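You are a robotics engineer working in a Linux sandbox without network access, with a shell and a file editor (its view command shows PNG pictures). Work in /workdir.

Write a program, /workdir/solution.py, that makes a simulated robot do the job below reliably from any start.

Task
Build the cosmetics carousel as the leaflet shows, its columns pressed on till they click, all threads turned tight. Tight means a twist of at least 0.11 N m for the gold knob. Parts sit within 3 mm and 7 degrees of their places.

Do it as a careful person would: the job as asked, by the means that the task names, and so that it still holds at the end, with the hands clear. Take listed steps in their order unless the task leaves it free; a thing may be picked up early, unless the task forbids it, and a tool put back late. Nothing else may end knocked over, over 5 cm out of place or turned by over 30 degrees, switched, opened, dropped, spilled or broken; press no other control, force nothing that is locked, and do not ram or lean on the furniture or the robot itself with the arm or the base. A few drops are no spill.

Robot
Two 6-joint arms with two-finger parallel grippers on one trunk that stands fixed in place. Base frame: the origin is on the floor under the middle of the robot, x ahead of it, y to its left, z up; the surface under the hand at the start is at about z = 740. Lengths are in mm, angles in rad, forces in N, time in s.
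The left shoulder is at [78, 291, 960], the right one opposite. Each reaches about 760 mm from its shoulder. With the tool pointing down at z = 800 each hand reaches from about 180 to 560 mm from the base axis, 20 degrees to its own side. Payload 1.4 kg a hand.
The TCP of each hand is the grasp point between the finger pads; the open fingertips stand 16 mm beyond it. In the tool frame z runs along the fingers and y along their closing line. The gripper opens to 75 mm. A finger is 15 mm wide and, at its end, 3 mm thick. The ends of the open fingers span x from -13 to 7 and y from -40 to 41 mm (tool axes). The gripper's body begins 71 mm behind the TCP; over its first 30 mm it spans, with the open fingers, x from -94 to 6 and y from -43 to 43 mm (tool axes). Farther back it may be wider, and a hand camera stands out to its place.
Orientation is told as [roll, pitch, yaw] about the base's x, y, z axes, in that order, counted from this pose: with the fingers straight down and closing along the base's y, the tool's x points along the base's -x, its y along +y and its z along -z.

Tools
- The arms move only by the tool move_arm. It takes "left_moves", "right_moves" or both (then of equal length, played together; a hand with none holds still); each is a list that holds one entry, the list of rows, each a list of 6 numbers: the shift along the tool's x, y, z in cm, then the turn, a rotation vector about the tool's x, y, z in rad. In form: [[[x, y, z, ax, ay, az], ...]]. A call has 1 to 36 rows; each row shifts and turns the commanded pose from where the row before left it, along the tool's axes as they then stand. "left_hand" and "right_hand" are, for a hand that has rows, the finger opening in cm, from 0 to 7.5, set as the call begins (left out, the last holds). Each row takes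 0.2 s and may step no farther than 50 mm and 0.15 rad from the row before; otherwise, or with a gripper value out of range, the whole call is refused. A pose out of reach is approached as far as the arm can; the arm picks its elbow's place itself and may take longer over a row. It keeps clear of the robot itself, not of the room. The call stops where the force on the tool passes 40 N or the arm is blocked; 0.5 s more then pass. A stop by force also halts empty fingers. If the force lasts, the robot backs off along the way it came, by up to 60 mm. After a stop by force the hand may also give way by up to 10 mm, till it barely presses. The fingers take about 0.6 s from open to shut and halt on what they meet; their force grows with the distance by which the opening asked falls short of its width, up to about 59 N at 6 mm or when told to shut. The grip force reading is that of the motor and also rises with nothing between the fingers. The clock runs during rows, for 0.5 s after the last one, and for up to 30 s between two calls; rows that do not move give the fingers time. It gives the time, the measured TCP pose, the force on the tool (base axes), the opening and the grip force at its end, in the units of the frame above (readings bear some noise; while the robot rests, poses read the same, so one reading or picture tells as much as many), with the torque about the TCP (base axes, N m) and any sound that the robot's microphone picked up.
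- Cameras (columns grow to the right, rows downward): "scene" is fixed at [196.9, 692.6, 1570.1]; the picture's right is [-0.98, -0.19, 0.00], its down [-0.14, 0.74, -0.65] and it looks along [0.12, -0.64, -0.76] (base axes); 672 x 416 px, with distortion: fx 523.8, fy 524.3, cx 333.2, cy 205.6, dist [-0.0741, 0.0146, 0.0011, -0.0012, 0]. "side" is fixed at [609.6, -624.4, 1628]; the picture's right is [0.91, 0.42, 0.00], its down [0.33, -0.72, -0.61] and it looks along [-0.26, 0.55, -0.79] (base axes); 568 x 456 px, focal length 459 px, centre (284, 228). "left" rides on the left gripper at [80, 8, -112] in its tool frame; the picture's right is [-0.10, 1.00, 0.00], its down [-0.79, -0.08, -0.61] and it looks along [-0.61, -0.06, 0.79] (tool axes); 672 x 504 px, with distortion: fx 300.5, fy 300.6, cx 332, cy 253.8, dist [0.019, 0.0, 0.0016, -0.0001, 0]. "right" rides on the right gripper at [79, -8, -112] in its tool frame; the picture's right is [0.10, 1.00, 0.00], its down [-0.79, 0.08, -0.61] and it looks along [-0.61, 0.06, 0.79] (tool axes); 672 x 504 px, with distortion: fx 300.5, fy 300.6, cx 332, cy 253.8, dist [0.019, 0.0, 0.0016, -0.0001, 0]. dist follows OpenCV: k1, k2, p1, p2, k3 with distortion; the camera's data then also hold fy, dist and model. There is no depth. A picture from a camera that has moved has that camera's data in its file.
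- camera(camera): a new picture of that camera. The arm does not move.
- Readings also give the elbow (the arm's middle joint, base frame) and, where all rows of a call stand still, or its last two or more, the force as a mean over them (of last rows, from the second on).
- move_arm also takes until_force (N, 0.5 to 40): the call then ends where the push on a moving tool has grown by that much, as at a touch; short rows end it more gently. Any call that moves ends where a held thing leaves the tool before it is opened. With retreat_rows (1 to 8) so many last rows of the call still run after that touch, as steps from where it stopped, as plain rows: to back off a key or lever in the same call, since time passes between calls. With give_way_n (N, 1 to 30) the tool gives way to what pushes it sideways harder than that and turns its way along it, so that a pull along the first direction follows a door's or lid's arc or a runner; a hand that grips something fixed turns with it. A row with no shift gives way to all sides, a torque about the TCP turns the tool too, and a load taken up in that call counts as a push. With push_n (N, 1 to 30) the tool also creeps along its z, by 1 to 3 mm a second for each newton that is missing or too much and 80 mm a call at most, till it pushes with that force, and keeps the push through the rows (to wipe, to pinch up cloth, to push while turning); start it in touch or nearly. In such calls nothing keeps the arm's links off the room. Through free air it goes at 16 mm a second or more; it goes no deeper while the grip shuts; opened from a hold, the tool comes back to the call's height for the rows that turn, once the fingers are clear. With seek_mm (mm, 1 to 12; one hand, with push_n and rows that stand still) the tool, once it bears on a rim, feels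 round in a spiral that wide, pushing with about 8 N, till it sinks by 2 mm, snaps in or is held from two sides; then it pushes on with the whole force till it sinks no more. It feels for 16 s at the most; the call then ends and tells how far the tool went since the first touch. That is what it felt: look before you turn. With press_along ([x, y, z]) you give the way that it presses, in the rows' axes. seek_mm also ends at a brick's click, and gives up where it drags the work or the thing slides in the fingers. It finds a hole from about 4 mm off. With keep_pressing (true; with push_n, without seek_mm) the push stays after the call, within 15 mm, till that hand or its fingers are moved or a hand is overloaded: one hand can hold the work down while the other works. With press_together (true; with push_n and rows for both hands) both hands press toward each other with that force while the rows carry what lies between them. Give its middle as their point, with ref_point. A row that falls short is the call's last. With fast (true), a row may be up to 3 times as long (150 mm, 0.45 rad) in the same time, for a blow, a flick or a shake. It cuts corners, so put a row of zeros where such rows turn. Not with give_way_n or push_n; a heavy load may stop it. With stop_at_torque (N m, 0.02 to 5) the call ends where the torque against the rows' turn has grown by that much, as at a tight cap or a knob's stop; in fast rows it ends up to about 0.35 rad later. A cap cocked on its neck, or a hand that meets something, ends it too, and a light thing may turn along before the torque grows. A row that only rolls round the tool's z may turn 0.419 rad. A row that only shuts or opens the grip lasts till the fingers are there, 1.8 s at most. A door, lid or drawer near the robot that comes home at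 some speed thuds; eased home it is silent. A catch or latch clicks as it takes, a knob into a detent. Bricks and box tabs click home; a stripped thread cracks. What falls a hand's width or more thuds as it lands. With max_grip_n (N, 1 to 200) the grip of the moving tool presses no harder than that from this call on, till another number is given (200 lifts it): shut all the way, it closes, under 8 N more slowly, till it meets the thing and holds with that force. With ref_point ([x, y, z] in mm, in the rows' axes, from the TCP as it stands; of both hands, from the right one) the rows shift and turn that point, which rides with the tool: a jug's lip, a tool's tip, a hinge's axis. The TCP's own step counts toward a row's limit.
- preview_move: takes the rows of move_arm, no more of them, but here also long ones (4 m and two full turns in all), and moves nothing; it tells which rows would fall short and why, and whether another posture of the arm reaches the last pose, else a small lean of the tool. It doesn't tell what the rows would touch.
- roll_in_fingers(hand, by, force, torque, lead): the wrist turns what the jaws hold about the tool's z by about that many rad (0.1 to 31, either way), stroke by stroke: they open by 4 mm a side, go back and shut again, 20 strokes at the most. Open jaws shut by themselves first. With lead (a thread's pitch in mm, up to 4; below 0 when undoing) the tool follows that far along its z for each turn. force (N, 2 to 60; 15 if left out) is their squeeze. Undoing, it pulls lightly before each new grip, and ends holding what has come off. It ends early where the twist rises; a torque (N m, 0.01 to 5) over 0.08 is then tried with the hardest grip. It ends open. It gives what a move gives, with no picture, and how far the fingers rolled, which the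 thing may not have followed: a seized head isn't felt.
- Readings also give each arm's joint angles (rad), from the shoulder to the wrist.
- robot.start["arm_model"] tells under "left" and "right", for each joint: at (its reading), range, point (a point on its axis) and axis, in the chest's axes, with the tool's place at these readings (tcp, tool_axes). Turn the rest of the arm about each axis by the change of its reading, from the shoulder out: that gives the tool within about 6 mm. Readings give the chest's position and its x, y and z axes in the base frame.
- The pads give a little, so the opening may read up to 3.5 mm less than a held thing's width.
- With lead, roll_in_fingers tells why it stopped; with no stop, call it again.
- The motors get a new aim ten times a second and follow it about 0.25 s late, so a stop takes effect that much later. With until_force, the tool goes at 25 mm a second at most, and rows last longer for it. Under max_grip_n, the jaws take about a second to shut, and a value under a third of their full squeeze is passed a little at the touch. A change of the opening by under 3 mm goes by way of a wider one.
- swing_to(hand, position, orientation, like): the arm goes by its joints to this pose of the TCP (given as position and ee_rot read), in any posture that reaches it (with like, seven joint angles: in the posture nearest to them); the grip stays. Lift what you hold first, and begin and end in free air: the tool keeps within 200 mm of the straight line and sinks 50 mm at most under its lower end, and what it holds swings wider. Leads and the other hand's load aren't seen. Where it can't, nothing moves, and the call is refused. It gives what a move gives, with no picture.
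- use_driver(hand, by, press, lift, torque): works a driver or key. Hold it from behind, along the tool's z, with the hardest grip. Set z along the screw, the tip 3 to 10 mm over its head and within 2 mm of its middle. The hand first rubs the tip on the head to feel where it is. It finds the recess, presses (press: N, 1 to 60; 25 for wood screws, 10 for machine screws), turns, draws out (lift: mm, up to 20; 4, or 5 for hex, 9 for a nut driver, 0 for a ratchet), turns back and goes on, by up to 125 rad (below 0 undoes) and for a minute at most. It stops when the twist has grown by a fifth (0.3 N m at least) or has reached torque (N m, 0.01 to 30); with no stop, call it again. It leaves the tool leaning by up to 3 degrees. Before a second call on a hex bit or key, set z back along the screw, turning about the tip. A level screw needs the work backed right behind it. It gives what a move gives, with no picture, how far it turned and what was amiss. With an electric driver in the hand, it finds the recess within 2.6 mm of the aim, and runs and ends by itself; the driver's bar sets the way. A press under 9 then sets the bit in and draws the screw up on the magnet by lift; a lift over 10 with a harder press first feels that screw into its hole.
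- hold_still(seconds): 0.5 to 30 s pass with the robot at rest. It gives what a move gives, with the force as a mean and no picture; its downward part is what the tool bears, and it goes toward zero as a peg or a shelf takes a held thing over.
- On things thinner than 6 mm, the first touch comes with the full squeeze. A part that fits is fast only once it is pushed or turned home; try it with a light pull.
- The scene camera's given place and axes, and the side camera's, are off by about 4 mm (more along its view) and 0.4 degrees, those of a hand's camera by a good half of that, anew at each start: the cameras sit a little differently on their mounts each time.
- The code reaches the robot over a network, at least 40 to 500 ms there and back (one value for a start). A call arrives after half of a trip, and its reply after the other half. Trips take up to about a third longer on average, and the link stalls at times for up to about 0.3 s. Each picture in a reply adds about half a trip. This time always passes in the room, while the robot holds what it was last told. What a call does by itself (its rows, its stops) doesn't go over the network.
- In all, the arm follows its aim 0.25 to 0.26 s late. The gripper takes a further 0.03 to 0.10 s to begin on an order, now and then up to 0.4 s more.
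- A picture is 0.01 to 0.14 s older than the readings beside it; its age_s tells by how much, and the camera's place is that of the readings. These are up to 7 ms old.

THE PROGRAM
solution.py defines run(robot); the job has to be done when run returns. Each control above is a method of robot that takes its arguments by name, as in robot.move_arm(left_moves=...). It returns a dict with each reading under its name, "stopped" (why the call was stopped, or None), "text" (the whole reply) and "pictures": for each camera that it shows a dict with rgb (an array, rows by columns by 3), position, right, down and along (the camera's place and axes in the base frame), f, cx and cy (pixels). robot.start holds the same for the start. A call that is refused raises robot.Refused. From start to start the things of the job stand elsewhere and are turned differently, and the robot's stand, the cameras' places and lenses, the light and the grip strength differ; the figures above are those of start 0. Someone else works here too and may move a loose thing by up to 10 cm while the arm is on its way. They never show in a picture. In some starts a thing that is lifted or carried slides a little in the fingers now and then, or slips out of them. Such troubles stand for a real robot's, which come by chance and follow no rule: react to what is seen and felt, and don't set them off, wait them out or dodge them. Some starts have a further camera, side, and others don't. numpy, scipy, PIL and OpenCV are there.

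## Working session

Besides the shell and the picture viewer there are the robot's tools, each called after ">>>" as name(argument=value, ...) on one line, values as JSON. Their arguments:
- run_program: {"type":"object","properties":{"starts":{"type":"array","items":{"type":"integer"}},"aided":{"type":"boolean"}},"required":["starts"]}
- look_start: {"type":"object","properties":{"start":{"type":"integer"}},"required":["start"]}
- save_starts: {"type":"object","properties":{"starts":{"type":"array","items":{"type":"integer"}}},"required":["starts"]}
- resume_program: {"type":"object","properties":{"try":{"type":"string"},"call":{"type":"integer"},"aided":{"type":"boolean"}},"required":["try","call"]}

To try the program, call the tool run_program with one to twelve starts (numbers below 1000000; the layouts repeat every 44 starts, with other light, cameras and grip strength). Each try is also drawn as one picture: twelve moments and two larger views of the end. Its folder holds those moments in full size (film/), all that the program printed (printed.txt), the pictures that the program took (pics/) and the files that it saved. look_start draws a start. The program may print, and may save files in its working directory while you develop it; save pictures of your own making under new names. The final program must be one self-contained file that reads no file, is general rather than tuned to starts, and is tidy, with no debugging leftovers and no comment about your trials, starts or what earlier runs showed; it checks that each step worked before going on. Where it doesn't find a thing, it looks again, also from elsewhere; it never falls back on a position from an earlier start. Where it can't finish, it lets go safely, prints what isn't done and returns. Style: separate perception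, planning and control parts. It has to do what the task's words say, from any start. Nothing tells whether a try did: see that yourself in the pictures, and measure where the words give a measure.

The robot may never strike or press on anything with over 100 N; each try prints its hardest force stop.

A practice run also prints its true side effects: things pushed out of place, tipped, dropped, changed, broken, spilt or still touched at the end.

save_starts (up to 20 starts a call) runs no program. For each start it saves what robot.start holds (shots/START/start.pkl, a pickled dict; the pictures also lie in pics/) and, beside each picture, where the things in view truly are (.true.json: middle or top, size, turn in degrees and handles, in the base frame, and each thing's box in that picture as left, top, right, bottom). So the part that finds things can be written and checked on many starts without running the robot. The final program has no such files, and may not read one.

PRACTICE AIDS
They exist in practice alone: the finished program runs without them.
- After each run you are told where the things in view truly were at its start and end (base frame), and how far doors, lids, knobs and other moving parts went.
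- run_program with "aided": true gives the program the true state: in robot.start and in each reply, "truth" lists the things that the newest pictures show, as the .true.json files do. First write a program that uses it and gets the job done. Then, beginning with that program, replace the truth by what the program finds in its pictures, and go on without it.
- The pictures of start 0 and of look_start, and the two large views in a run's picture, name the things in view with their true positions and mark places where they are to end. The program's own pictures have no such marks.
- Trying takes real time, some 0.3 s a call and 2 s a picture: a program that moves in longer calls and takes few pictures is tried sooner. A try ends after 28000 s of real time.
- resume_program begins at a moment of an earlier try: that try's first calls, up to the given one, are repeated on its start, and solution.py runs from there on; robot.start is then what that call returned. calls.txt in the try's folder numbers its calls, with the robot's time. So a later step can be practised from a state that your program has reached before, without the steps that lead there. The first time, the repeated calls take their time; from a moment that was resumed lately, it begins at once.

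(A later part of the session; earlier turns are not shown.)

```bash
cd /workdir && cat dev/src/e_planning.py
```

```text
# ======================================================================================
# Planning
# ======================================================================================

# Balls that enclose the robot: (x, z, radius) along a finger, and (x, y, z, radius) on each link.
FINGER_BALLS = np.array([(4.5, 13.8, 3), (-5.5, 13.8, 3), (4, 7, 3), (-11, 7, 3), (3.5, -2, 3.5), (-7, -2, 3.5),
                         (-17, -2, 3.5), (2, -16, 4.5), (-13, -16, 4.5), (-27, -16, 4.5), (-2, -38, 8),
                         (-21, -38, 8), (-39, -38, 8), (-5, -60, 12), (-30, -60, 12), (-54, -60, 12)])
LINK_BALLS = {
    1: [(0, 0, z, 45) for z in (160, 212, 264)],
    2: [(-ELBOW_OFFSET, 0, z, 40) for z in range(0, 246, 49)],
    3: [(0, 0, 74, 40), (-62, 0, 74, 40)],
    6: [(x, y, -86, 17) for x in (-9, -32, -56, -79) for y in (-28, 0, 28)]
       + [(-87, y, -78, 9) for y in (-36, -14, 14, 36)] + [(-1, y, -78, 9) for y in (-36, 36)]
       + [(-44, 0, -122, 36), (50, 0, -120, 12), (85, 8, -119, 21), (85, -8, -119, 21)],
}
LEAFLET_GAP, LEAFLET_SLOPE, WALL_GAP = 35.0, 1.0, 170.0  # how the room closes in beyond the mat
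BRUSH = 1.5  # how far a plan may take the fingertips into the mat or the table
BACK_OFF = 45.0  # how far the open hand stands back from a grip
HEEDED = 30.0  # things farther off than this are no concern
REGRIP_COST = 6.0


def robot_balls(linkage, q, gap, load=None):
    """The centres and radii of balls round an arm and what it holds."""
    x, z, radius = FINGER_BALLS.T
    hand = [np.c_[x, side * (gap / 2 + radius), z, radius] for side in (1, -1)]
    if load:
        points = placed(load.pose, np.r_[load.shape.corners, load.shape.inside][::2])
        hand.append(np.c_[points, np.full(len(points), 0.15 * load.shape.size)])
    balls = [(link, np.array(b, float)) for link, b in [*LINK_BALLS.items(), (6, np.vstack(hand))]]
    frames = linkage.frames(q)
    return (np.concatenate([placed(frames[link], b[:, :3]) for link, b in balls], axis=-2),
            np.concatenate([b[:, 3] for _, b in balls]))


def opening(width):
    """How far the fingers open for a thing of this width."""
    return min(75.0, width + (17 if width > 40 else 13))


def symmetries(kind):
    return turn(Z, np.arange(0, 2 * np.pi - 0.01, kind.period or np.pi / 12))


def grips(kind):
    """The ways to hold a kind of part: each a width, tool poses in the part's axes, and a drawback."""
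    height, width, _ = kind.hold
    all_round = pointing(0, np.radians(np.arange(-180, 180, 7.5))) @ shift(-PAD)
    from_above = all_round[all_round[:, 2, 2] < -0.3]
    ways = [(width, rise(height) @ (all_round if kind in (*COLUMNS, KNOB) else from_above), 0)]
    if kind in COLUMNS:
        ways += [(width, rise(0.6 * height) @ all_round, 0.2), (width, rise(6) @ all_round, 1)]
    if kind in DIVIDERS:
        ways.append((width, shift([kind.shape.corners[:, 0].min() + 14, 0, height + 2]) @ from_above, 0.5))
    if kind is SHORT_COLUMN:
        end_to_end = shift(kind.shape.centre) @ turn(X, [[QUARTER], [-QUARTER]]) @ all_round
        ways.append((49, end_to_end.reshape(-1, 4, 4), 1))
    return ways


def shortest_way(costs, start, goal):
    """The nodes along the cheapest way through a table of costs; None if there is no way."""
    total, before = dijkstra(np.where(np.isfinite(costs), costs + 1e-6, 0), indices=start, return_predecessors=True)
    if np.isinf(total[goal]):
        return None
    way = [goal]
    while way[0] != start:
        way.insert(0, before[way[0]])
    return way


@dataclass
class Transfer:
    """How to pick a thing up, and where to set it down for a new grip if it can't go straight home."""
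    side: str
    grip: np.ndarray
    width: float
    skew: float = 0.0  # by how much the hand comes askew; the thing turns square as the fingers close
    stopover: np.ndarray = None

    def tool(self, pose):
        """The tool's pose for taking the thing at this pose."""
        tool = pose @ self.grip
        return spun(tool, placed(tool, [PAD])[..., 0, :], self.skew) if self.skew else tool

    @property
    def span(self):
        return self.width + 38 * abs(self.skew)


class Planner:
    """Chooses grips, postures and routes. It moves nothing."""

    def __init__(self, scene):
        self.scene = scene
        self.ghosts = []

    @contextmanager
    def imagining(self, poses, ghosts=()):
        """Lets plans be made as if things had other poses, or further bodies stood there."""
        actual = {thing: thing.pose for thing in poses}
        for thing in poses:
            thing.pose = poses[thing]
        self.ghosts = list(ghosts)
        yield
        self.ghosts = []
        for thing in poses:
            thing.pose = actual[thing]

    def azimuth(self, side, point):
        return np.arctan2(*(point - origin(self.scene.linkages[side].base))[1::-1])

    def posture(self, side, radius, inward, height, heading=0.0, tilt=0.15):
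        """A posture told from the arm's own base, with angles counted toward the robot's middle."""
        linkage, sense = self.scene.arms[side].nominal, -SIDES[side]
        over_base = shift([*origin(linkage.base)[:2], height]) @ turn(Z, sense * inward)
        return linkage.solve(over_base @ shift([radius, 0, 0]) @ pointing(sense * heading, tilt))

    def parked(self, side):
        return self.posture(side, 250, -0.5, 1030)

    def overlook(self, side, spot, heading):
        """A posture well above everything from which the hand's camera has a spot of the table before it."""
        linkage = self.scene.arms[side].nominal
        for tilt in np.arange(0.1, 1.2, 0.1):
            turned = pointing(self.azimuth(side, spot) + heading, tilt)
            q = linkage.solve(shift(spot) @ turned @ shift([30, 0, -190 / np.cos(tilt) - 30 * np.tan(tilt)]))
            if joint_room(q) > 0.1:
                return q
        return self.parked(side)

    def room(self, centres, radii, ignore=()):
        """How far each ball stays from the table, the leaflets, the wall and the things."""
        mat, mat_pose = self.scene.mat
        height = centres[..., 2] - TABLE_TOP
        short = mat.corners[:, 0].max() - (centres - origin(mat_pose)) @ mat_pose[:3, 0]
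        leaflet = (short + LEAFLET_GAP) * np.sin(LEAFLET_SLOPE) + height * np.cos(LEAFLET_SLOPE)
        room = np.min([height + BRUSH, leaflet, short + WALL_GAP], axis=0)
        for shape, pose in self.scene.bodies(but=ignore) + self.ghosts + [(mat, rise(-BRUSH) @ mat_pose)]:
            corners, margin = placed(pose, shape.corners), (radii + HEEDED)[..., None]
            near = np.all((centres > corners.min(axis=0) - margin) & (centres < corners.max(axis=0) + margin), -1)
            if near.any():
                room[near] = np.minimum(room[near], shape.distance(placed(inverse(pose), centres[near])))
        return np.minimum(room - radii, HEEDED)

    def clearance(self, side, q, gap, load=None, ignore=(), other_q=None):
        """How far each ball of an arm stays from everything, the other arm included."""
        centres, radii = robot_balls(self.scene.linkages[side], q, gap, load)
        room = self.room(centres, radii, [*ignore, self.scene.held(side)])
        other = self.scene.arms[OTHER[side]]
        others, other_radii = robot_balls(other.nominal, other.q if other_q is None else other_q, other.gap)
        apart = (cdist(centres.reshape(-1, 3), others) - other_radii).min(axis=1).reshape(room.shape)
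        return np.minimum(room, apart - radii - 10)

    def strain(self, side, tools, gap, load=None, ignore=()):
        """How awkward each pose of the tool is; infinite where the arm can't take it."""
        strain = np.full(tools.shape[:-2], np.inf)
        able = tools[..., 2, 2] < -0.2
        q = self.scene.linkages[side].solve(tools[able])
        able[able] = within = joint_room(q) > 0.04
        if within.any():
            q = q[within]
            room = self.clearance(side, q, gap, load, ignore, self.parked(OTHER[side]))
            cost = (np.arccos(-tools[able][:, 2, 2].clip(-1, 1)) / 0.7) ** 2 + 0.15 * norm(q[:, 4:]) ** 2
            cost += np.exp(-joint_room(q) / 0.15) + 6 * np.exp((JOINT_LOW[2] - q[:, 2]) / 0.22)
            cost += 0.15 * np.exp(-np.maximum(room, 0) / 6).sum(axis=1)
            strain[able] = np.where(room.min(axis=1) > -0.5, cost, np.inf)
        return strain

    def handling(self, side, thing, tools, width, lift):
        """How awkward it is to take or leave the thing with each pose of the tool."""
        cost = self.strain(side, tools, opening(width), ignore=[thing])
        for station, gap in ((tools, width), (tools @ rise(-BACK_OFF), opening(width)), (rise(lift) @ tools, width)):
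            able = np.isfinite(cost)
            cost[able] += 0.2 * self.strain(side, station[able], gap, ignore=[thing])
        return cost

    def options(self, thing, places, lift, skew=0.0):
        """The cost of each kind of grip at each place, and those grips as they suit the first place."""
        costs, transfers = [], []
        for side, (width, poses, drawback) in itertools.product(SIDES, grips(thing.kind)):
            every = Transfer(side, symmetries(thing.kind) @ poses[:, None], width, skew * (width < 30))
            cost = self.handling(side, thing, every.tool(places[:, None, None]), every.span, lift)
            costs.append(cost.min(axis=2) + drawback + 4 * abs(skew))
            transfers += [replace(every, grip=alike[best]) for alike, best in zip(every.grip, cost[0].argmin(axis=1))]
        return np.hstack(costs), transfers

    def pickings(self, thing, lift):
        """The cost of each kind of grip on the thing where it is, and those grips."""
        skews = (0, 0.35, -0.35, 0.7, -0.7, 1, -1) if thing.kind in COLUMNS else (0,)
        costs, transfers = zip(*(self.options(thing, thing.pose[None], lift, skew) for skew in skews))
        costs = np.vstack(costs)
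        return costs.min(axis=0), [transfers[best][i] for i, best in enumerate(costs.argmin(axis=0))]

    def stopovers(self, thing):
        """Poses in which the thing could rest on free parts of the mat."""
        mat, mat_pose = self.scene.mat
        size = thing.shape.size
        half_x, half_y = mat.corners.max(axis=0)[:2] - 0.5 * size - 15
        spots = placed(mat_pose, np.transpose(grid(np.linspace(-half_x, half_x, 21),
                                                   np.linspace(-half_y, half_y, 45), [MAT_TOP + 3])))
        free = np.min([shape.distance(placed(inverse(pose) @ rise([0, 25]), spots))
                       for shape, pose in self.scene.bodies(but=[thing]) + self.ghosts], axis=(0, 1)) - size
        chosen = []
        while len(chosen) < 8 and free.max() > 4:
            chosen.append(spots[free.argmax()] - 3 * UP)
            free[norm(spots - chosen[-1]) < 90] = 0
        tips = (0, 90, 180) if thing.kind in (*COLUMNS, KNOB) else (0,)
        rests = np.concatenate([resting(range(0, 360 if tip == 90 else 90, 30), [tip]) for tip in tips])
        return (shift(np.reshape(chosen, (-1, 1, 3))) @ grounded(thing.shape, rests)).reshape(-1, 4, 4)

    def transfer(self, thing, goals, lift):
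        """The first step of the best way to bring the thing to one of the goals; None if there is none."""
        costs, transfers = self.pickings(thing, lift)
        places, costs = [thing.pose, goals[0]], np.array([costs, self.options(thing, goals, lift)[0].min(axis=0)])
        if costs.sum(axis=0).min() > 2 * REGRIP_COST and thing.kind not in DIVIDERS:
            places = np.r_[places, self.stopovers(thing)]
            costs = np.r_[costs, self.options(thing, places, 25)[0][2:]]
        hops = np.array([(cost + costs).min(axis=1) for cost in costs]) + REGRIP_COST
        way = shortest_way(hops, 0, 1)
        if way is None:
            return None
        best = transfers[np.argmin(costs[0] + costs[way[1]])]
        return replace(best, stopover=places[way[1]] if len(way) > 2 else None)

    def in_the_way(self, thing, tower):
        """Whether a tower that is yet to be built would cover the thing, or make it hard to take."""
        apart = norm(placed(inverse(tower[1]) @ thing.pose, thing.shape.corners)[:, :2]).min()
        with self.imagining({}, [tower]):
            later = self.pickings(thing, 25)[0].min()
        return apart < tower[0].corners[:, 0].max() + 7 or later > self.pickings(thing, 25)[0].min() + REGRIP_COST

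    def aside(self, thing, tower):
        """A transfer to where the thing is out of the tower's way and handy to take; None if there is none."""
        now, transfers = self.pickings(thing, 25)
        with self.imagining({}, [tower]):
            places = np.r_[[thing.pose], self.stopovers(thing)]
            there = self.options(thing, places, 25)[0]
        costs = (now + there).min(axis=1) + there.min(axis=1) + REGRIP_COST * lean_of(places)
        costs[0] = np.inf
        if np.isinf(costs.min()):
            return None
        return replace(transfers[np.argmin(now + there[costs.argmin()])], stopover=places[costs.argmin()])

    def turning(self, thing, goals, lift, carousel):
        """An angle to turn the carousel by so that the thing's goals on it get much easier to reach,
        and a grip on the carousel's top part to do that with; None if there is none."""
        top, centre = carousel[0], origin(carousel[0].pose)
        width, holds, _ = grips(top.kind)[0]
        holds = (symmetries(top.kind) @ holds[:, None]).reshape(-1, 4, 4)
        sides = [side for side in SIDES if side != thing.holder]
        taking = None if thing.holder else self.pickings(thing, lift)[0]

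        def costs(angle):
            turned = spun(goals, centre, angle)
            with self.imagining({part: spun(part.pose, centre, angle) for part in carousel}):
                holding = np.array([self.handling(side, top, top.pose @ holds, width, 0) for side in sides])
                if thing.holder:
                    return min(self.leavings(thing, turned, lift)[0].min(), 99), holding
                leaving = self.options(thing, turned, lift)[0]
                return min((taking + leaving).min(), 3 * (leaving.min() + REGRIP_COST), 99), holding

        (least, before), best = costs(0), None
        for angle in (0.4, -0.4, 0.8, -0.8, 1.2, -1.2, 1.6, -1.6) if least > 1.3 * REGRIP_COST else ():
            cost, after = costs(angle)
            side, hold = np.unravel_index(np.argmin(before + after), after.shape)
            cost += 0.4 * REGRIP_COST + 0.1 * (before + after).min()
            if cost < least:
                least, best = cost, (angle, Transfer(sides[side], holds[hold], width))
        return best

    def arc(self, side, tool, thing):
        """Postures that carry the tool clockwise round a thing's upright axis, from as far back as it
        can go to as far on."""
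        tools = spun(tool, origin(self.scene.pose(thing)), np.linspace(1.6, -1.6, 33))
        q = self.scene.linkages[side].solve(tools)
        free = np.isfinite(self.strain(side, tools, opening(thing.kind.hold[1]), ignore=[thing]))
        free &= (joint_room(q) > 0.12) & (q[:, 2] > 0.6)
        stretches = np.cumsum(~free)
        return q[free & (stretches == stretches[16])]

    def leavings(self, thing, goals, lift):
        """The cost of leaving a held thing, as it sits in the fingers, in each way at each goal; and those poses."""
        poses = np.array(goals)[:, None] @ symmetries(thing.kind)
        width = self.scene.arms[thing.holder].gap + 2
        tools = poses @ inverse(thing.pose)
        return np.minimum(self.handling(thing.holder, thing, rise(3) @ tools, width, lift - 3),
                          self.strain(thing.holder, rise(lift) @ tools, width) + 30), poses

    def placing(self, thing, goals, lift):
        """The best of the goals for a held thing, and its index."""
        cost, poses = self.leavings(thing, goals, lift)
        best = np.unravel_index(cost.argmin(), cost.shape)
        return (poses[best], best[0]) if np.isfinite(cost[best]) else (None, None)

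    def straight(self, side, q, by):
        """Postures that shift the tool along a straight line, as far as it reaches."""
        linkage = self.scene.linkages[side]
        line = linkage.solve(shift(np.linspace(0, 1, 7)[:, None] * by) @ linkage.tool(q))
        return np.r_[[q], line[1:][np.cumprod(joint_room(line[1:]) > 0.02) > 0]]

    def route(self, side, goal, gap):
        """Postures that lead the arm and what it holds to the goal, clear of everything; or None."""
        linkage, start = self.scene.linkages[side], self.scene.arms[side].q
        load = self.scene.held(side)
        nodes = [start, goal, self.parked(side)]
        up, back = grid([0, 35, 80, 150, 240], [0, 60, 150])
        for tool in linkage.tool(np.array([start, goal])):
            inward = unit((origin(linkage.base) - origin(tool)) * [1, 1, 0])
            nodes.extend(linkage.solve(shift(np.outer(up, UP) + np.outer(back, inward))[1:] @ tool))
        nodes = np.array(nodes[:2] + [q for q in nodes[2:] if joint_room(q) > 0.04])
        tightest = min(0.0, self.clearance(side, nodes[:2], gap, load).min() - 1)
        lengths = cdist(*[nodes * [500, 500, 450, 250, 180, 100]] * 2)
        costs, checked = lengths + 60, set()
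        while way := shortest_way(costs, 0, 1):
            unchecked = set(itertools.pairwise(way)) - checked
            if not unchecked:
                return nodes[way[1:]]
            for a, b in unchecked:
                postures = np.linspace(nodes[a], nodes[b], int(lengths[a, b] / 15) + 3)
                room = self.clearance(side, postures, gap, load).min(axis=1)
                crowding = 25 * lengths[a, b] * np.mean((1 - room / HEEDED) ** 3)
                costs[a, b] += crowding if room.min() > tightest else np.inf
            checked |= unchecked
        return None

    def viewpoint(self, view, points, turns, near, used=()):
        """A posture from which the hand that took this view would see the points well: with one of the
        tool's turns, not far from the posture near, and away from eyes already used. None if none does."""
        side, linkage = view.side, self.scene.linkages[view.side]
        load, middle = self.scene.held(side), points.mean(axis=0)
        mask = view.open.copy()
        if load:
            view.cover(mask, placed(linkage.tool(view.q) @ load.pose, load.shape.corners))
        mask = cv2.blur(mask, (41, 41), borderType=cv2.BORDER_CONSTANT)
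        across, down, distance = grid([-0.75, -0.4, 0, 0.4, 0.75], [-0.55, -0.3, 0], [170, 220, 280, 360, 460])
        sights = unit(np.c_[across, down, np.ones(len(down))]) * distance[:, None]
        tools = (shift(middle) @ turns[:, None] @ shift(-placed(linkage.mount, sights))).reshape(-1, 4, 4)
        q = linkage.solve(tools)
        q = q[joint_room(q) > 0.06]
        q = q[self.clearance(side, q, self.scene.arms[side].gap, load).min(axis=1, initial=HEEDED) > 18]
        if not len(q):
            return None
        cameras = linkage.camera(q)
        shown = sample(mask, view.project(placed(view.pose @ inverse(cameras), points)))
        cost = norm(origin(cameras) - middle) / 300 + 0.35 * norm(q - near)
        for eye in used:
            cost += 1.5 * np.exp(-(norm(unit(origin(cameras) - middle) - unit(eye - middle)) / 0.3) ** 2)
        best = np.argsort(cost - 3 * shown.mean(axis=1))[:25]
        for i, (shape, pose) in itertools.product(best, self.scene.bodies(but=[load])):
            if shape.distance(placed(inverse(pose), [middle]))[0] > 5:
                local = placed(inverse(pose), np.r_[[origin(cameras[i])], points])
                shown[i] *= ~shape.hides(local[0], local[1:])
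        return q[min(best, key=lambda i: cost[i] - 3 * shown[i].mean())]

    def last_turns(self, side, carried, goal, girth):
        """How the shoulder's lift and the wrist alone must turn to bring a pose that the tool carries
        to the goal. girth tells how much its turn about the upright counts."""
        arm, linkage = self.scene.arms[side], self.scene.linkages[side]
        joints, weight = [1, 3, 4, 5], np.array([1, 1, 1, 10, 10, girth])
        change = np.zeros(6)
        for _ in range(3):
            pose = linkage.tool(arm.q + change, arm.slack) @ carried
            rows = linkage.jacobian(arm.q + change, origin(pose))[:, joints] * weight[:, None]
            miss = twist_between(pose, goal) * weight
            change[joints] += np.linalg.solve(rows.T @ rows + 25 * np.eye(4), rows.T @ miss - 25 * change[joints])
        return change
```

```bash
cd /workdir && cat dev/src/g_job.py; cat dev/mock.py; cat dev/mockall.sh; cat dev/ed.py; ls dev/sur | tr '\n' ' '
```

```text
# ======================================================================================
# The job
# ======================================================================================

TRIES = 7  # for each step


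@dataclass
class Joint:
    """One step of the leaflet: parts of one kind go onto a base."""
    kind: Kind
    seats: np.ndarray  # where they belong, in the base's axes
    depth: float  # how far they slide in
    play: float  # how far off they may be and still go in
    girth: float  # how far from their axis that play is measured; 0 if they are round there
    base: Thing = None


def groove_seats(radius):
    return turn(Z, np.arange(4) * QUARTER) @ shift([radius, 0, 3])


LEAFLET = [
    Joint(RING, rise([16]), 20, 2.0, 0),
    Joint(LARGE_TRAY, rise([24]), 12, 1.5, 0),
    Joint(TALL_DIVIDER, groove_seats(49.6), 11.7, 0.7, 30),
    Joint(LONG_COLUMN, rise([19]), 14, 1.5, 20),
    Joint(MEDIUM_TRAY, rise([65]), 14, 1.5, 20),
    Joint(LOW_DIVIDER, groove_seats(39.6), 11.7, 0.7, 25),
    Joint(SHORT_COLUMN, rise([19]), 14, 1.5, 20),
    Joint(SMALL_TRAY, rise([35]), 14, 1.5, 20),
    Joint(SHORT_COLUMN, rise([19]), 14, 1.5, 20),
    Joint(PLATE, rise([35]), 14, 1.5, 20),
]


def room_filled(joints):
    """The room that the parts of these steps fill, however the carousel is turned."""
    base, room = np.eye(4), Shape()
    for joint in joints:
        corners = placed(base @ joint.seats[0], joint.kind.shape.corners)
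        room.tube(0, norm(corners[:, :2]).max(), corners[:, 2].min(), corners[:, 2].max())
        base = base if joint.kind in ASIDE else base @ joint.seats[0]
    return room.done()


class Job:
    def __init__(self, robot):
        self.hands = Hands(robot)
        self.scene, self.planner = self.hands.scene, self.hands.planner
        self.foot = self.scene.add(FOOT)
        for kind in (LARGE_TRAY, MEDIUM_TRAY, PLATE):
            self.scene.add(kind)
        for rack_kind, kind in ((TALL_RACK, TALL_DIVIDER), (LOW_RACK, LOW_DIVIDER)):
            rack = self.scene.add(rack_kind)
            for y in (-51, -17, 17, 51):
                self.scene.add(kind, rack, shift([0, y, 3.6]))
        for kind in (SMALL_TRAY, RING, LONG_COLUMN, SHORT_COLUMN, SHORT_COLUMN, KNOB):
            self.scene.add(kind)

    def next_joint(self):
        """The first step of the leaflet that is not done, with the seats that are still free."""
        base = self.foot
        for joint in LEAFLET:
            riders = [thing for thing in self.scene.things if thing.base is base and thing.kind is joint.kind]
            free = [seat for seat in joint.seats if all(norm(origin(seat - rider.seat)) > 10 for rider in riders)]
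            if free:
                return replace(joint, base=base, seats=np.array(free))
            base = base if joint.kind in ASIDE else riders[0]
        return None

    def loose(self, kind):
        """The parts of a kind that are not built in: first a held one, then by their distance from the foot."""
        parts = [thing for thing in self.scene.things if thing.kind is kind and thing not in self.scene.stack(self.foot)]
        return sorted(parts, key=lambda part: np.inf if part.pose is None else
                      0 if part.holder else norm(origin(part.pose - self.foot.pose)))

    def relocate(self, thing):
        """Finds a lost thing again, and first what it sat on if that is lost too."""
        if thing.base and thing.base.misses and thing not in self.scene.stack(self.foot):
            thing.base.misses += 2
            self.hands.find(thing.base)
        if thing.lost and not thing.holder:
            if thing not in self.scene.stack(self.foot):
                thing.base = None
            self.hands.find(thing)

    def move_aside(self, thing):
        """Sets a part down where it is out of the way; tells whether there was such a place."""
        transfer = self.planner.aside(thing, (room_filled(LEAFLET), self.foot.pose))
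        if transfer:
            self.hands.take(thing, transfer)
            self.hands.set_down(thing, [transfer.stopover])
        return bool(transfer)

    def clear_site(self):
        """Moves aside the parts that the growing carousel would cover or hem in."""
        for count, joint in enumerate(LEAFLET):
            for thing in self.loose(joint.kind) if joint.kind not in (*ASIDE, LARGE_TRAY) else ():
                with suppress(Trouble):
                    self.relocate(thing)
                if not thing.lost and self.planner.in_the_way(thing, (room_filled(LEAFLET[:count]), self.foot.pose)):
                    self.move_aside(thing)

    def make_room(self, thing):
        """Moves aside the nearest loose part that crowds a thing; tells whether it did."""
        built = self.scene.stack(self.foot)
        apart = {other: other.shape.distance(placed(inverse(other.pose) @ thing.pose, thing.shape.corners)).min()
                 for other in self.scene.things
                 if not other.lost and not other.base and other.kind.hold and other not in (thing, *built)}
        return any(self.move_aside(other) for other in sorted(apart, key=apart.get) if apart[other] < HEEDED)

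    def fetch(self, joint):
        """Picks up a part for the joint. Gives it, or None if it had to be set down for a new grip."""
        lift = joint.depth + 15
        for thing in self.loose(joint.kind):
            self.relocate(thing)
            carousel = [part for part in self.scene.stack(self.foot) if part.kind not in (FOOT, RING)]
            carousel.sort(key=lambda part: part is not joint.base)
            turning = carousel and self.planner.turning(thing, joint.base.pose @ joint.seats, lift, carousel)
            if turning:
                self.hands.turn_carousel(carousel, *turning)
            if thing.holder:
                return thing
            transfer = self.planner.transfer(thing, joint.base.pose @ joint.seats, lift)
            if transfer:
                self.hands.take(thing, transfer)
                if transfer.stopover is None:
                    return thing
                return self.hands.set_down(thing, [transfer.stopover])
        for thing in self.loose(joint.kind):
            if self.make_room(thing):
                return None
            thing.misses += 2
        raise Trouble(f"no hand can bring the {joint.kind.name} to its place")

    def mount(self, joint):
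        """Puts one more part of the joint's kind in its place."""
        self.relocate(joint.base)
        if joint.kind is LARGE_TRAY and not self.loose(LARGE_TRAY)[0].holder:
            self.clear_site()
        thing = self.fetch(joint)
        if thing:
            self.hands.push_home(thing, joint, self.hands.fit(thing, joint))

    def free_hands(self, keep=None):
        """Sets down whatever the hands hold, unless it is of the kind to keep."""
        for thing in filter(None, map(self.scene.held, SIDES)):
            if thing.kind is not keep:
                self.hands.set_down(thing, self.planner.stopovers(thing))

    def build(self):
        """Works through the leaflet, trying each step anew when it goes wrong."""
        tries = Counter()
        while joint := self.next_joint():
            step = joint.base, joint.kind, len(joint.seats)
            tries[step] += 1
            if tries[step] > TRIES:
                raise Trouble(f"the {joint.kind.name} could not be put in its place")
            try:
                self.free_hands(keep=joint.kind if tries[step] % 3 or joint.kind in DIVIDERS else None)
                self.mount(joint)
            except Trouble as trouble:
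                print(f"Trying again: {trouble}.")
                self.hands.recover()

    def stand_back(self):
        with suppress(Trouble):
            self.free_hands()
        for side in SIDES:
            with suppress(Trouble):
                self.hands.park(side)


def run(robot):
    job = Job(robot)
    try:
        job.hands.survey()
        job.build()
        print("The carousel is built.")
    except Trouble as trouble:
        print(f"Not done: {trouble}.")
    job.stand_back()
exec(open('/workdir/dev/off.py').read())
import traceback
class Fake:
    class Refused(Exception):pass
    def __init__(s,st):
        s.start=st;a={k:Arm(s,k,[]) for k in SIDES};s.q={k:a[k].q for k in a};s.T={k:a[k].nominal.tool(a[k].q) for k in a};s.gap={k:75 for k in a};s.t=0;s.n=0;s.width=0;s.np=0
    def out(s):
        o=dict(stopped=None,clock=s.t,heard="snap")
        for k,q in s.q.items():
            T=Linkage(k).tool(q);g=-SIDES[k];o[k+'_position']=origin(T);o[k+'_ee_rot']=Rotation.from_matrix((T@inverse(pointing(0,0)))[:3,:3]).as_euler('xyz')
            o[k+'_joint angles']=[g*q[0],q[1],0,q[2],q[3],g*q[4]+QUARTER,g*q[5]];o[k+'_finger_gap']=s.gap[k];o[k+'_ft_force']=[0,0,0];o[k+'_wrist_torque']=[0,0,0]
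        return o
    def move_arm(s,**kw):
        s.n+=1
        for k in SIDES:
            if k+'_hand' in kw:s.gap[k]=kw[k+'_hand']*10 or s.width
            for r in kw.get(k+'_moves',[[]])[0]:
                assert norm(np.array(r[:3]))<=5 and norm(np.array(r[3:]))<=.15,r
                s.T[k]=s.T[k]@twisted(np.eye(4),np.array(r)*np.repeat([10,1],3));a=Linkage(k).solve(s.T[k]);s.t+=.2
                if joint_room(a)<0:print('   aim beyond limits',k,a);continue
                arm=JOB.hands.arms[k];a=a-arm.bearing(a,arm.load*UP);f=arm.friction(a,np.ones(6))
                if not s.frozen:s.q[k]=np.clip(s.q[k],a-f,a+f)
        s.t+=.8;return s.out()
    frozen=False
def look(s,side):
    R.np+=1;s.views[side]=s.views.get(side) or s.scene.view(side,R.start['pictures'][side])
    for t in s.scene.things:t.seen=True;t.misses=0
    return s.views[side]
Hands.look=look
def survey(s):
    sc=s.scene;sc.mat=MAT
    for t,p in zip([t for t in sc.things if not t.base],POSES):
        if p is not None:sc.put(t,p,np.ones(6)*.01)
    for k in SIDES:s.arms[k].follow([([s.planner.parked(k)],.8)])
Hands.survey=survey
_t=Hands.clasp
def take(s,t,tr):
    R.width=tr.width-1;OUT.append('@'*(t in s.scene.stack(JOB.foot))+''.join(w[0] for w in t.kind.name.split())+tr.side[0].upper()+'%.0f'%np.degrees(np.pi-lean_of(t.pose@tr.grip))+('>' if tr.stopover is not None else ''));return _t(s,t,tr)
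Hands.clasp=take
def sw(s,hand,**k):s.T[hand]=Linkage(hand).tool(s.q[hand]);s.t+=1;s.n+=1;return s.out()
Fake.swing_to=sw
_p=Arm.press
def press(s,*a):R.frozen=True;_p(s,*a)
Arm.press=press
_r=Arm.relax
def relax(s):_r(s);R.frozen=False
Arm.relax=relax
_j=Job.__init__
def ji(s,r):_j(s,r);globals()['JOB']=s
Job.__init__=ji
exec(open('/workdir/dev/why.py').read())
MC={0:(379,-15),10:(422,-204),13:(462,-128),16:(424,-120),20:(457,-205),21:(424,-26),26:(519,22),3:(362,-77),37:(495,-24),38:(510,-30),39:(522,-101),5:(470,-22)}
for s in map(int,sys.argv[1:]):
    R=Fake(pickle.load(open(f'/workdir/shots/{s}/start.pkl','rb')));POSES=pickle.load(open(f'/workdir/dev/sur/011_start{s}.sur','rb'))['poses'];MAT=(Shape().box(180,360,0,748).done(),shift([*MC[s],0]));OUT=[];t0=time.time()
    try:run(R)
    except Trouble as e:OUT.append(str(e))
    except Exception:traceback.print_exc()
    print(s,round(time.time()-t0),'cpu',round(R.t),'s',R.n,R.np,' '.join(OUT))
python dev/mock.py 0 3 5 10 13 16 > /tmp/m1 2>&1 & python dev/mock.py 20 21 26 37 38 39 > /tmp/m2 2>&1; wait; cat /tmp/m1 /tmp/m2 | awk '!s[$0]++' | cut -c1-250 | head -50
def sub(f,a,b,n=1):
    p='/workdir/dev/src/'+f if '/' not in f else f
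    s=open(p).read()
    assert s.count(a)>=1,(f,a[:60],'missing')
    assert n==0 or s.count(a)==n,(f,a[:60],s.count(a))
    open(p,'w').write(s.replace(a,b))
def cut(f,a,b,new):
    p='/workdir/dev/src/'+f if '/' not in f else f
    s=open(p).read();i=s.index(a);j=s.index(b,i+1) if b else len(s)
    open(p,'w').write(s[:i]+new+s[j:])
P,C,PL,CT,J,A='d_perception.py','c_parts.py','e_planning.py','f_control.py','g_job.py','b_arm.py'
011_start0.sur 011_start10.sur 011_start13.sur 011_start16.sur 011_start20.sur 011_start21.sur 011_start26.sur 011_start3.sur 011_start37.sur 011_start38.sur 011_start39.sur 011_start5.sur 
```

```bash
cd /workdir && sed -n 1,300p dev/src/d_perception.py
```

```text
# ======================================================================================
# Perception
# ======================================================================================

# Colours as log(red / green) and log(blue / green) with their spreads, and the range of the
# brightness as a log ratio to the mat's.
COLOURS = {
    "green": (-0.19, -0.12, 0.08, 0.07, -1.5, 1.0),
    "pink": (0.44, 0.02, 0.2, 0.12, -1.2, 2.0),
    "bamboo": (0.2, -0.45, 0.14, 0.19, -1.0, 2.0),
    "gold": (0.14, -0.72, 0.22, 0.36, -1.5, 2.5),
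    "white": (0.03, -0.065, 0.08, 0.05, 0.15, 2.5),
    "grey": (-0.01, 0.005, 0.07, 0.06, -0.35, 0.4),
    "black": (-0.01, -0.02, 0.08, 0.07, -3.0, -0.1),
}
WARM = ("pink", "bamboo", "pink bamboo", "gold")
FAINT = ("grey", "black", "gold")  # colours whose outlines are hard to place
FINGER_HULLS = (
    [(6, -1, 12.5), (6, 2, 11), (-7, -1, 12), (-7, 2, 11), (6.4, -1, -16), (6.4, 6.5, -16), (-30, 0, -16)],
    [(6.4, -1, -16), (6.4, 6.5, -16), (-30, 0, -16), (6.6, 22, -54), (7, 0, -66), (7, 24, -66), (-70, 0, -66)])
HAND_ROW = 362  # the gripper's body fills the hand camera's picture from this row down
CELL = 3.0
FLOOR = np.stack(np.meshgrid(np.arange(120, 840, CELL), np.arange(-690, 570, CELL), 0.0, indexing="ij"), -1)[:, :, 0]


def camera_pose(picture):
    pose = shift(picture["position"])
    axes = np.transpose([picture["right"], picture["down"], picture["along"]])
    pose[:3, :3] = Rotation.from_matrix(axes).as_matrix()
    return pose


def sample(image, pixels, interpolation=cv2.INTER_LINEAR):
    """The image's values at an array of pixels; zero outside it."""
    flat = pixels.reshape(-1, pixels.shape[-2], 2).astype(np.float32)
    return cv2.remap(image, flat, None, interpolation).reshape(pixels.shape[:-1] + image.shape[2:])


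class View:
    """A hand camera's picture, and the posture in which it was taken."""

    def __init__(self, picture, arm, linkage):
        self.side, self.q, self.slack = arm.side, arm.q, arm.slack
        self.focal = np.array([picture["f"], picture.get("fy", picture["f"])])
        self.centre = np.array([picture["cx"], picture["cy"]])
        self.distortion = picture.get("dist", np.zeros(5))
        self.rgb = cv2.GaussianBlur(picture["rgb"].astype(np.float32), (0, 0), 0.7)
        self.locate(linkage)
        self.open = np.ones(self.rgb.shape[:2], np.float32)
        self.open[HAND_ROW:] = 0
        tool = linkage.tool(self.q, self.slack)
        for side, hull in itertools.product((1, -1), FINGER_HULLS):
            self.cover(self.open, placed(tool, (np.array(hull) + [0, arm.gap / 2, 0]) * [1, side, 1]))
        self.open = cv2.erode(self.open, np.ones((9, 9)), borderValue=0)
        self.balance_colours()

    def locate(self, linkage):
        self.pose = linkage.camera(self.q, self.slack)
        self.eye = origin(self.pose)

    def balance_colours(self):
        """Takes the grey gripper as the measure of the colour cast, the mat as that of the light."""
        grey = self.rgb[HAND_ROW + 30:HAND_ROW + 110, 230:440].mean(axis=(0, 1))
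        red, green, blue = cv2.split(cv2.log(cv2.GaussianBlur(self.rgb, (0, 0), 0.7) * (grey.mean() / grey) + 3))
        self.tints = np.dstack([red - green, blue - green, (red + green + blue) / 3])
        mat = (red - green < -0.12) & (blue - green < -0.05)
        self.tints[..., 2] -= np.median(self.tints[mat, 2]) if mat.sum() > 2000 else np.log(60)

    def colour(self, names, pixels):
        """How much each of the pixels looks like any of the named colours, from 0 to 1."""
        redness, blueness, brightness = np.moveaxis(sample(self.tints, pixels), -1, 0)
        misses = [((redness - red) / red_spread) ** 2 + ((blueness - blue) / blue_spread) ** 2
                  + ((brightness - np.clip(brightness, dark, light)) / 0.15) ** 2
                  for red, blue, red_spread, blue_spread, dark, light in map(COLOURS.get, names.split())]
        return 1 / (1 + (np.min(misses, axis=0) / 1.6) ** 3)

    def project(self, points):
        local = (points - self.eye) @ self.pose[:3, :3]
        depth = np.maximum(local[..., 2], 1.0)
        x, y = np.clip(local[..., 0] / depth, -4, 4), np.clip(local[..., 1] / depth, -4, 4)
        k1, k2, p1, p2 = self.distortion[:4]
        r = x * x + y * y
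        swell = 1 + k1 * r + k2 * r * r
        return np.stack([x * swell + 2 * p1 * x * y + p2 * (r + 2 * x * x),
                         y * swell + 2 * p2 * x * y + p1 * (r + 2 * y * y)], axis=-1) * self.focal + self.centre

    def cover(self, mask, points):
        cv2.fillConvexPoly(mask, cv2.convexHull(np.round(self.project(points)).astype(np.int32)), 0)

    def shows(self, points, bodies):
        """Which points lie in the open part of the picture with none of the bodies before them."""
        shown = sample(self.open, self.project(points)) > 0.99
        middle = points.mean(axis=0)
        ray, spread = self.eye - middle, norm(points - middle).max()
        for shape, pose in bodies:
            away = placed(pose, [shape.centre])[0] - middle
            aside = norm(away - np.clip(away @ ray / (ray @ ray), 0, 1) * ray)
            if shown.any() and aside < shape.size + spread:
                local = placed(inverse(pose), np.r_[[self.eye], points[shown]])
                shown[shown] = ~shape.hides(local[0], local[1:])
        return shown

    def tinted(self, shape, pose, bodies):
        """Whether the picture has a body's colour where it should show that body."""
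        points = placed(pose, shape.inside)
        shown = self.shows(points, bodies)
        return self.colour(shape.colour, self.project(points)) @ shown >= 0.2 * shown.sum()

    def visible_edges(self, shape, pose, bodies):
        """The edge samples that this view shows, and their share of all that face it."""
        edges = shape.edges
        eye = placed(inverse(pose), [self.eye])[0]
        toward = unit(eye - edges[:, :3])
        first, second = np.sum(toward * edges[:, 6:9], axis=1), np.sum(toward * edges[:, 9:12], axis=1)
        crease = (np.minimum(first, second) > 0) & (np.sum(edges[:, 6:9] * edges[:, 9:12], axis=1) < 0.5)
        end_on = np.abs(np.sum(toward * edges[:, 3:6], axis=1)) > 0.97
        sliver = (np.maximum(first, second) < 0.12) & (np.minimum(first, second) < -0.7)
        edges = edges[((first * second < 0) | crease) & ~end_on & ~sliver]
        edges = edges[~shape.hides(eye, edges[:, :3])]
        shown = edges[self.shows(placed(pose, edges[:, :3]), bodies)] if len(edges) else edges
        return shown, shown[:, 12].sum() / (edges[:, 12].sum() + 1e-9)

    def edge_profiles(self, edges, pose, offsets, colour):
        """How strong an edge the picture shows at each offset across each sample, and by how many
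        pixels a twist of the body moves the sample across itself."""
        points, rotation = placed(pose, edges[:, :3]), pose[:3, :3]
        pixels = self.project(points)
        slopes = (self.project(points + 0.01 * np.eye(3)[:, None]) - pixels) / 0.01
        along = unit(np.einsum("ni,inp->np", edges[:, 3:6] @ rotation.T, slopes))
        across = along[:, ::-1] * [1, -1]
        gain = np.einsum("np,inp->ni", across, slopes)
        outward = np.where(np.sum(gain * (edges[:, 9:12] @ rotation.T), axis=1) < 0, -1, 1)[:, None]
        across, gain = across * outward, gain * outward
        stations = np.r_[offsets[0] - 0.5, offsets, offsets[-1] + 0.5]
        line = pixels[:, None] + stations[:, None] * across[:, None]
        values = sum(sample(self.rgb, line + step * along[:, None], cv2.INTER_CUBIC) for step in (-1, 0, 1))
        values = np.maximum(values / 3, 0)
        red, green, blue = np.moveaxis(values[:, 2:] - values[:, :-2], -1, 0)
        light = (red + green + blue) / 3
        strength = np.sqrt(light ** 2 + 1.5 * (red - green) ** 2 + 0.7 * (blue - green) ** 2)
        strength *= np.where(edges[:, 13:] * light > 0, 0.2, 1)
        strength /= cv2.blur(values.mean(axis=2), (21, 1))[:, 1:-1] + 20
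        if colour == "gold":
            yellow = np.log((values[..., 0] + values[..., 1]) / 2 + 12) - np.log(values[..., 2] + 12)
            strength = 0.5 * np.abs(yellow[:, 2:] - yellow[:, :-2]) + 0.1 * strength
        return strength * sample(self.open, line[:, 1:-1]), np.c_[gain, np.cross(points - origin(pose), gain)]


class Fit:
    """Fits a shape's edges to one or more views, from a guess of its pose and that guess's covariance.

    Afterwards, pose is the best pose, support the share of the visible edges that were found there,
    and shown the share of the edges that are visible. The pictures alone say that rows times the
    twist from the guess equals values, with noise of size one.
    """

    def __init__(self, shape, guess, covariance, views, bodies):
        self.shape, self.guess, self.views, self.bodies = shape, guess, views, bodies
        self.covariance = covariance + np.diag(np.repeat([1e-4, 1e-8], 3))
        self.twist, self.pose, self.support, self.spread = np.zeros(6), guess, 0.0, 0.0
        if self.choose_edges():
            self.search()
            if self.choose_edges():
                for reach in (3.0, 2.0, 1.5):
                    self.refine(reach)

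    def choose_edges(self):
        seen = [(view, *view.visible_edges(self.shape, self.pose, self.bodies)) for view in self.views]
        self.seen = [(view, edges) for view, edges, _ in seen if len(edges) >= 10]
        self.shown = max(share for _, _, share in seen)
        self.weights = np.concatenate([edges[:, 12] for _, edges in self.seen] or [[]])
        return bool(self.seen)

    def profiles(self, reach):
        offsets = np.arange(-reach, reach + 0.1, 0.5)
        strengths, gains = zip(*(view.edge_profiles(edges, self.pose, offsets, self.shape.colour)
                                 for view, edges in self.seen))
        return offsets, np.vstack(strengths), np.vstack(gains)

    def search(self):
        """Tries random twists, ever nearer to the best so far, against blurred edge profiles."""
        root = np.linalg.cholesky(self.covariance)
        spread = self.spread = np.percentile(norm(self.profiles(0.5)[2] @ root), 85)
        if spread < 0.9:
            return
        offsets, strength, gain = self.profiles(min(45, np.ceil(3 * spread + 2)))
        strength = np.tanh(strength / 0.07).astype(np.float32)
        strength[:, [0, -1]] = 0
        random, best, scale = np.random.default_rng(0), np.zeros((1, 6)), 1.1
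        while scale * spread > 0.5:
            blurred = cv2.GaussianBlur(strength, (0, 1), max(0.5, 0.5 * scale * spread))
            tries = np.r_[best, best[random.integers(len(best), size=500)] + scale * random.normal(size=(500, 6))]
            columns = np.clip(np.rint(2 * (tries @ (gain @ root).T - offsets[0])), 0, len(offsets) - 1).astype(int)
            score = blurred[np.arange(len(gain)), columns] @ self.weights / self.weights.sum()
            best, scale = tries[np.argsort(0.002 * norm(tries) ** 2 - score)[:12]], 0.6 * scale
        self.twist = root @ best[0]
        self.pose = twisted(self.guess, self.twist)

    def refine(self, reach):
        """Moves the pose to the edges that lie within reach pixels, giving outliers little say."""
        offsets, strength, gain = self.profiles(reach + 0.5)
        inner = strength[:, 1:-1]
        peaks = inner * (inner >= strength[:, :-2]) * (inner > strength[:, 2:])
        best = np.argmax(peaks * np.exp(-0.85 * (offsets[1:-1] / reach) ** 2), axis=1)
        before, peak, after = (strength[np.arange(len(best)), best + i] for i in range(3))
        found = np.clip((peak - 0.012) / 0.03, 0, 1) * (peaks.max(axis=1) > 0)
        between = np.clip(0.25 * (before - after) / np.minimum(before - 2 * peak + after, -1e-9), -0.5, 0.5)
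        target = offsets[best + 1] + between + gain @ self.twist
        noise = np.hypot(0.22, 0.1 * norm(gain[:, :3]))
        prior = np.linalg.inv(self.covariance)
        for _ in range(5):
            miss = target - gain @ self.twist
            say = np.sqrt(self.weights * found / (1 + (3 * miss / reach) ** 2)) / noise
            rows, values = gain * say[:, None], target * say
            self.twist = np.linalg.solve(rows.T @ rows + prior, rows.T @ values)
        basis, self.rows = np.linalg.qr(rows)
        self.values = basis.T @ values
        self.pose = twisted(self.guess, self.twist)
        self.support = np.average(np.sqrt(found) / (1 + (miss / (2.6 * noise)) ** 4), weights=self.weights)


def colour_share(views, colour, points, masks):
    """How much each point has the colour in the views that show it; 0 if none does."""
    total, count = 0.0, 0.3
    for view, mask in zip(views, masks):
        pixels = view.project(points)
        shown = sample(mask, pixels)
        total, count = total + shown * view.colour(colour, pixels), count + shown
    return total / count


def find_mat(views):
    """The mat as a body, or None."""
    green = colour_share(views, "green", FLOOR + MAT_TOP * UP, [view.open for view in views])
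    mask = cv2.morphologyEx((green > 0.45).astype(np.uint8), cv2.MORPH_OPEN, np.ones((4, 4)))
    if mask.sum() < 1000:
        return None
    patches = cv2.connectedComponents(cv2.dilate(mask, np.ones((9, 9))))[1] * mask
    points = FLOOR[patches == np.bincount(patches[patches > 0]).argmax()]
    yaw = wrapped(np.radians(cv2.minAreaRect(points[:, :2].astype(np.float32))[2]), QUARTER)
    points = placed(turn(Z, -yaw), points)
    low, high = points.min(axis=0), points.max(axis=0)
    return Shape().box(*(high - low)[:2] / 2 + 1, 0, MAT_TOP).done(), turn(Z, yaw) @ shift((low + high) / 2)


def blobs(kind, views, masks, mat):
    """The places on and round the mat that look most like a blob of the kind's size and colour."""
    height, inner, outer = kind.blob
    share = colour_share(views, kind.shape.colour, FLOOR + (MAT_TOP + height) * UP, masks)
    off_mat = mat[0].distance(placed(inverse(mat[1]), FLOOR + TABLE_TOP * UP))
    steps = np.arange(-int(outer / CELL) - 3, int(outer / CELL) + 4) * CELL
    radius = np.hypot(*np.meshgrid(steps, steps))
    disc, ring = radius <= inner, (radius >= outer) & (radius < outer + 3 * CELL)
    score = cv2.filter2D(share, -1, disc / disc.sum() - 0.7 * ring / ring.sum())
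    score *= np.interp(off_mat, [10, 60, 150, 200], [1, 0.35, 0.3, 0])
    least = max(0.07, 0.45 * score.max())
    for _ in range(4):
        cell = np.unravel_index(score.argmax(), score.shape)
        if score[cell] < least:
            return
        yield FLOOR[cell]
        score[norm(FLOOR - FLOOR[cell]) < max(25, 0.6 * inner)] = 0


def hub_turned(kind, pose, views, bodies):
    """The pose of a round part, turned so that its square hub lies on the strongest edges."""
    hub = Shape(kind.shape.colour).join(kind.shape, np.eye(4))
    hub.edges = hub.edges[norm(hub.edges[:, :2]) < 18]

    def strength(turned):
        total, weight = 0.0, 1e-9
        for view in views:
            edges = view.visible_edges(hub, turned, bodies)[0]
            if len(edges):
                profiles = view.edge_profiles(edges, turned, np.array([-0.5, 0, 0.5]), hub.colour)[0]
                total += np.tanh(profiles.max(axis=1) / 0.07) @ edges[:, 12]
                weight += edges[:, 12].sum()
        return total / weight

    return max(pose @ turn(Z, np.radians(np.arange(-45, 45, 45 if kind is PLATE else 3))), key=strength)


def detect(kind, views, bodies, mat):
    """Searches the views for a part of this kind that is none of the known bodies; gives its Fit."""
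    shape = kind.shape
    masks = [view.open.copy() for view in views]
    alike = WARM if shape.colour in WARM else (shape.colour,)
    for (view, mask), (other, pose) in itertools.product(zip(views, masks), bodies):
        for hull in other.hulls(-2) if other.colour in alike else ():
            view.cover(mask, placed(pose, hull))
    best, best_score = None, 0.0
    for spot in blobs(kind, views, masks, mat):
        probe = spot + (MAT_TOP + kind.blob[0]) * UP + kind.blob[1] * turn(Z, np.arange(6))[:, :3, 0]
        showing = [view for view in views if view.shows(probe, bodies).mean() > 0.6]
        showing = sorted(showing, key=lambda view: norm(view.eye - probe[0]))[:5]
        if not showing:
            continue
        shown_masks = [masks[views.index(view)] for view in showing]
        steps = np.linspace(-1, 1, 9) * min(24, 0.6 * shape.size)
        places = spot + np.transpose(grid(steps, steps, [TABLE_TOP, MAT_TOP] if shape.size < 50 else [MAT_TOP]))
```

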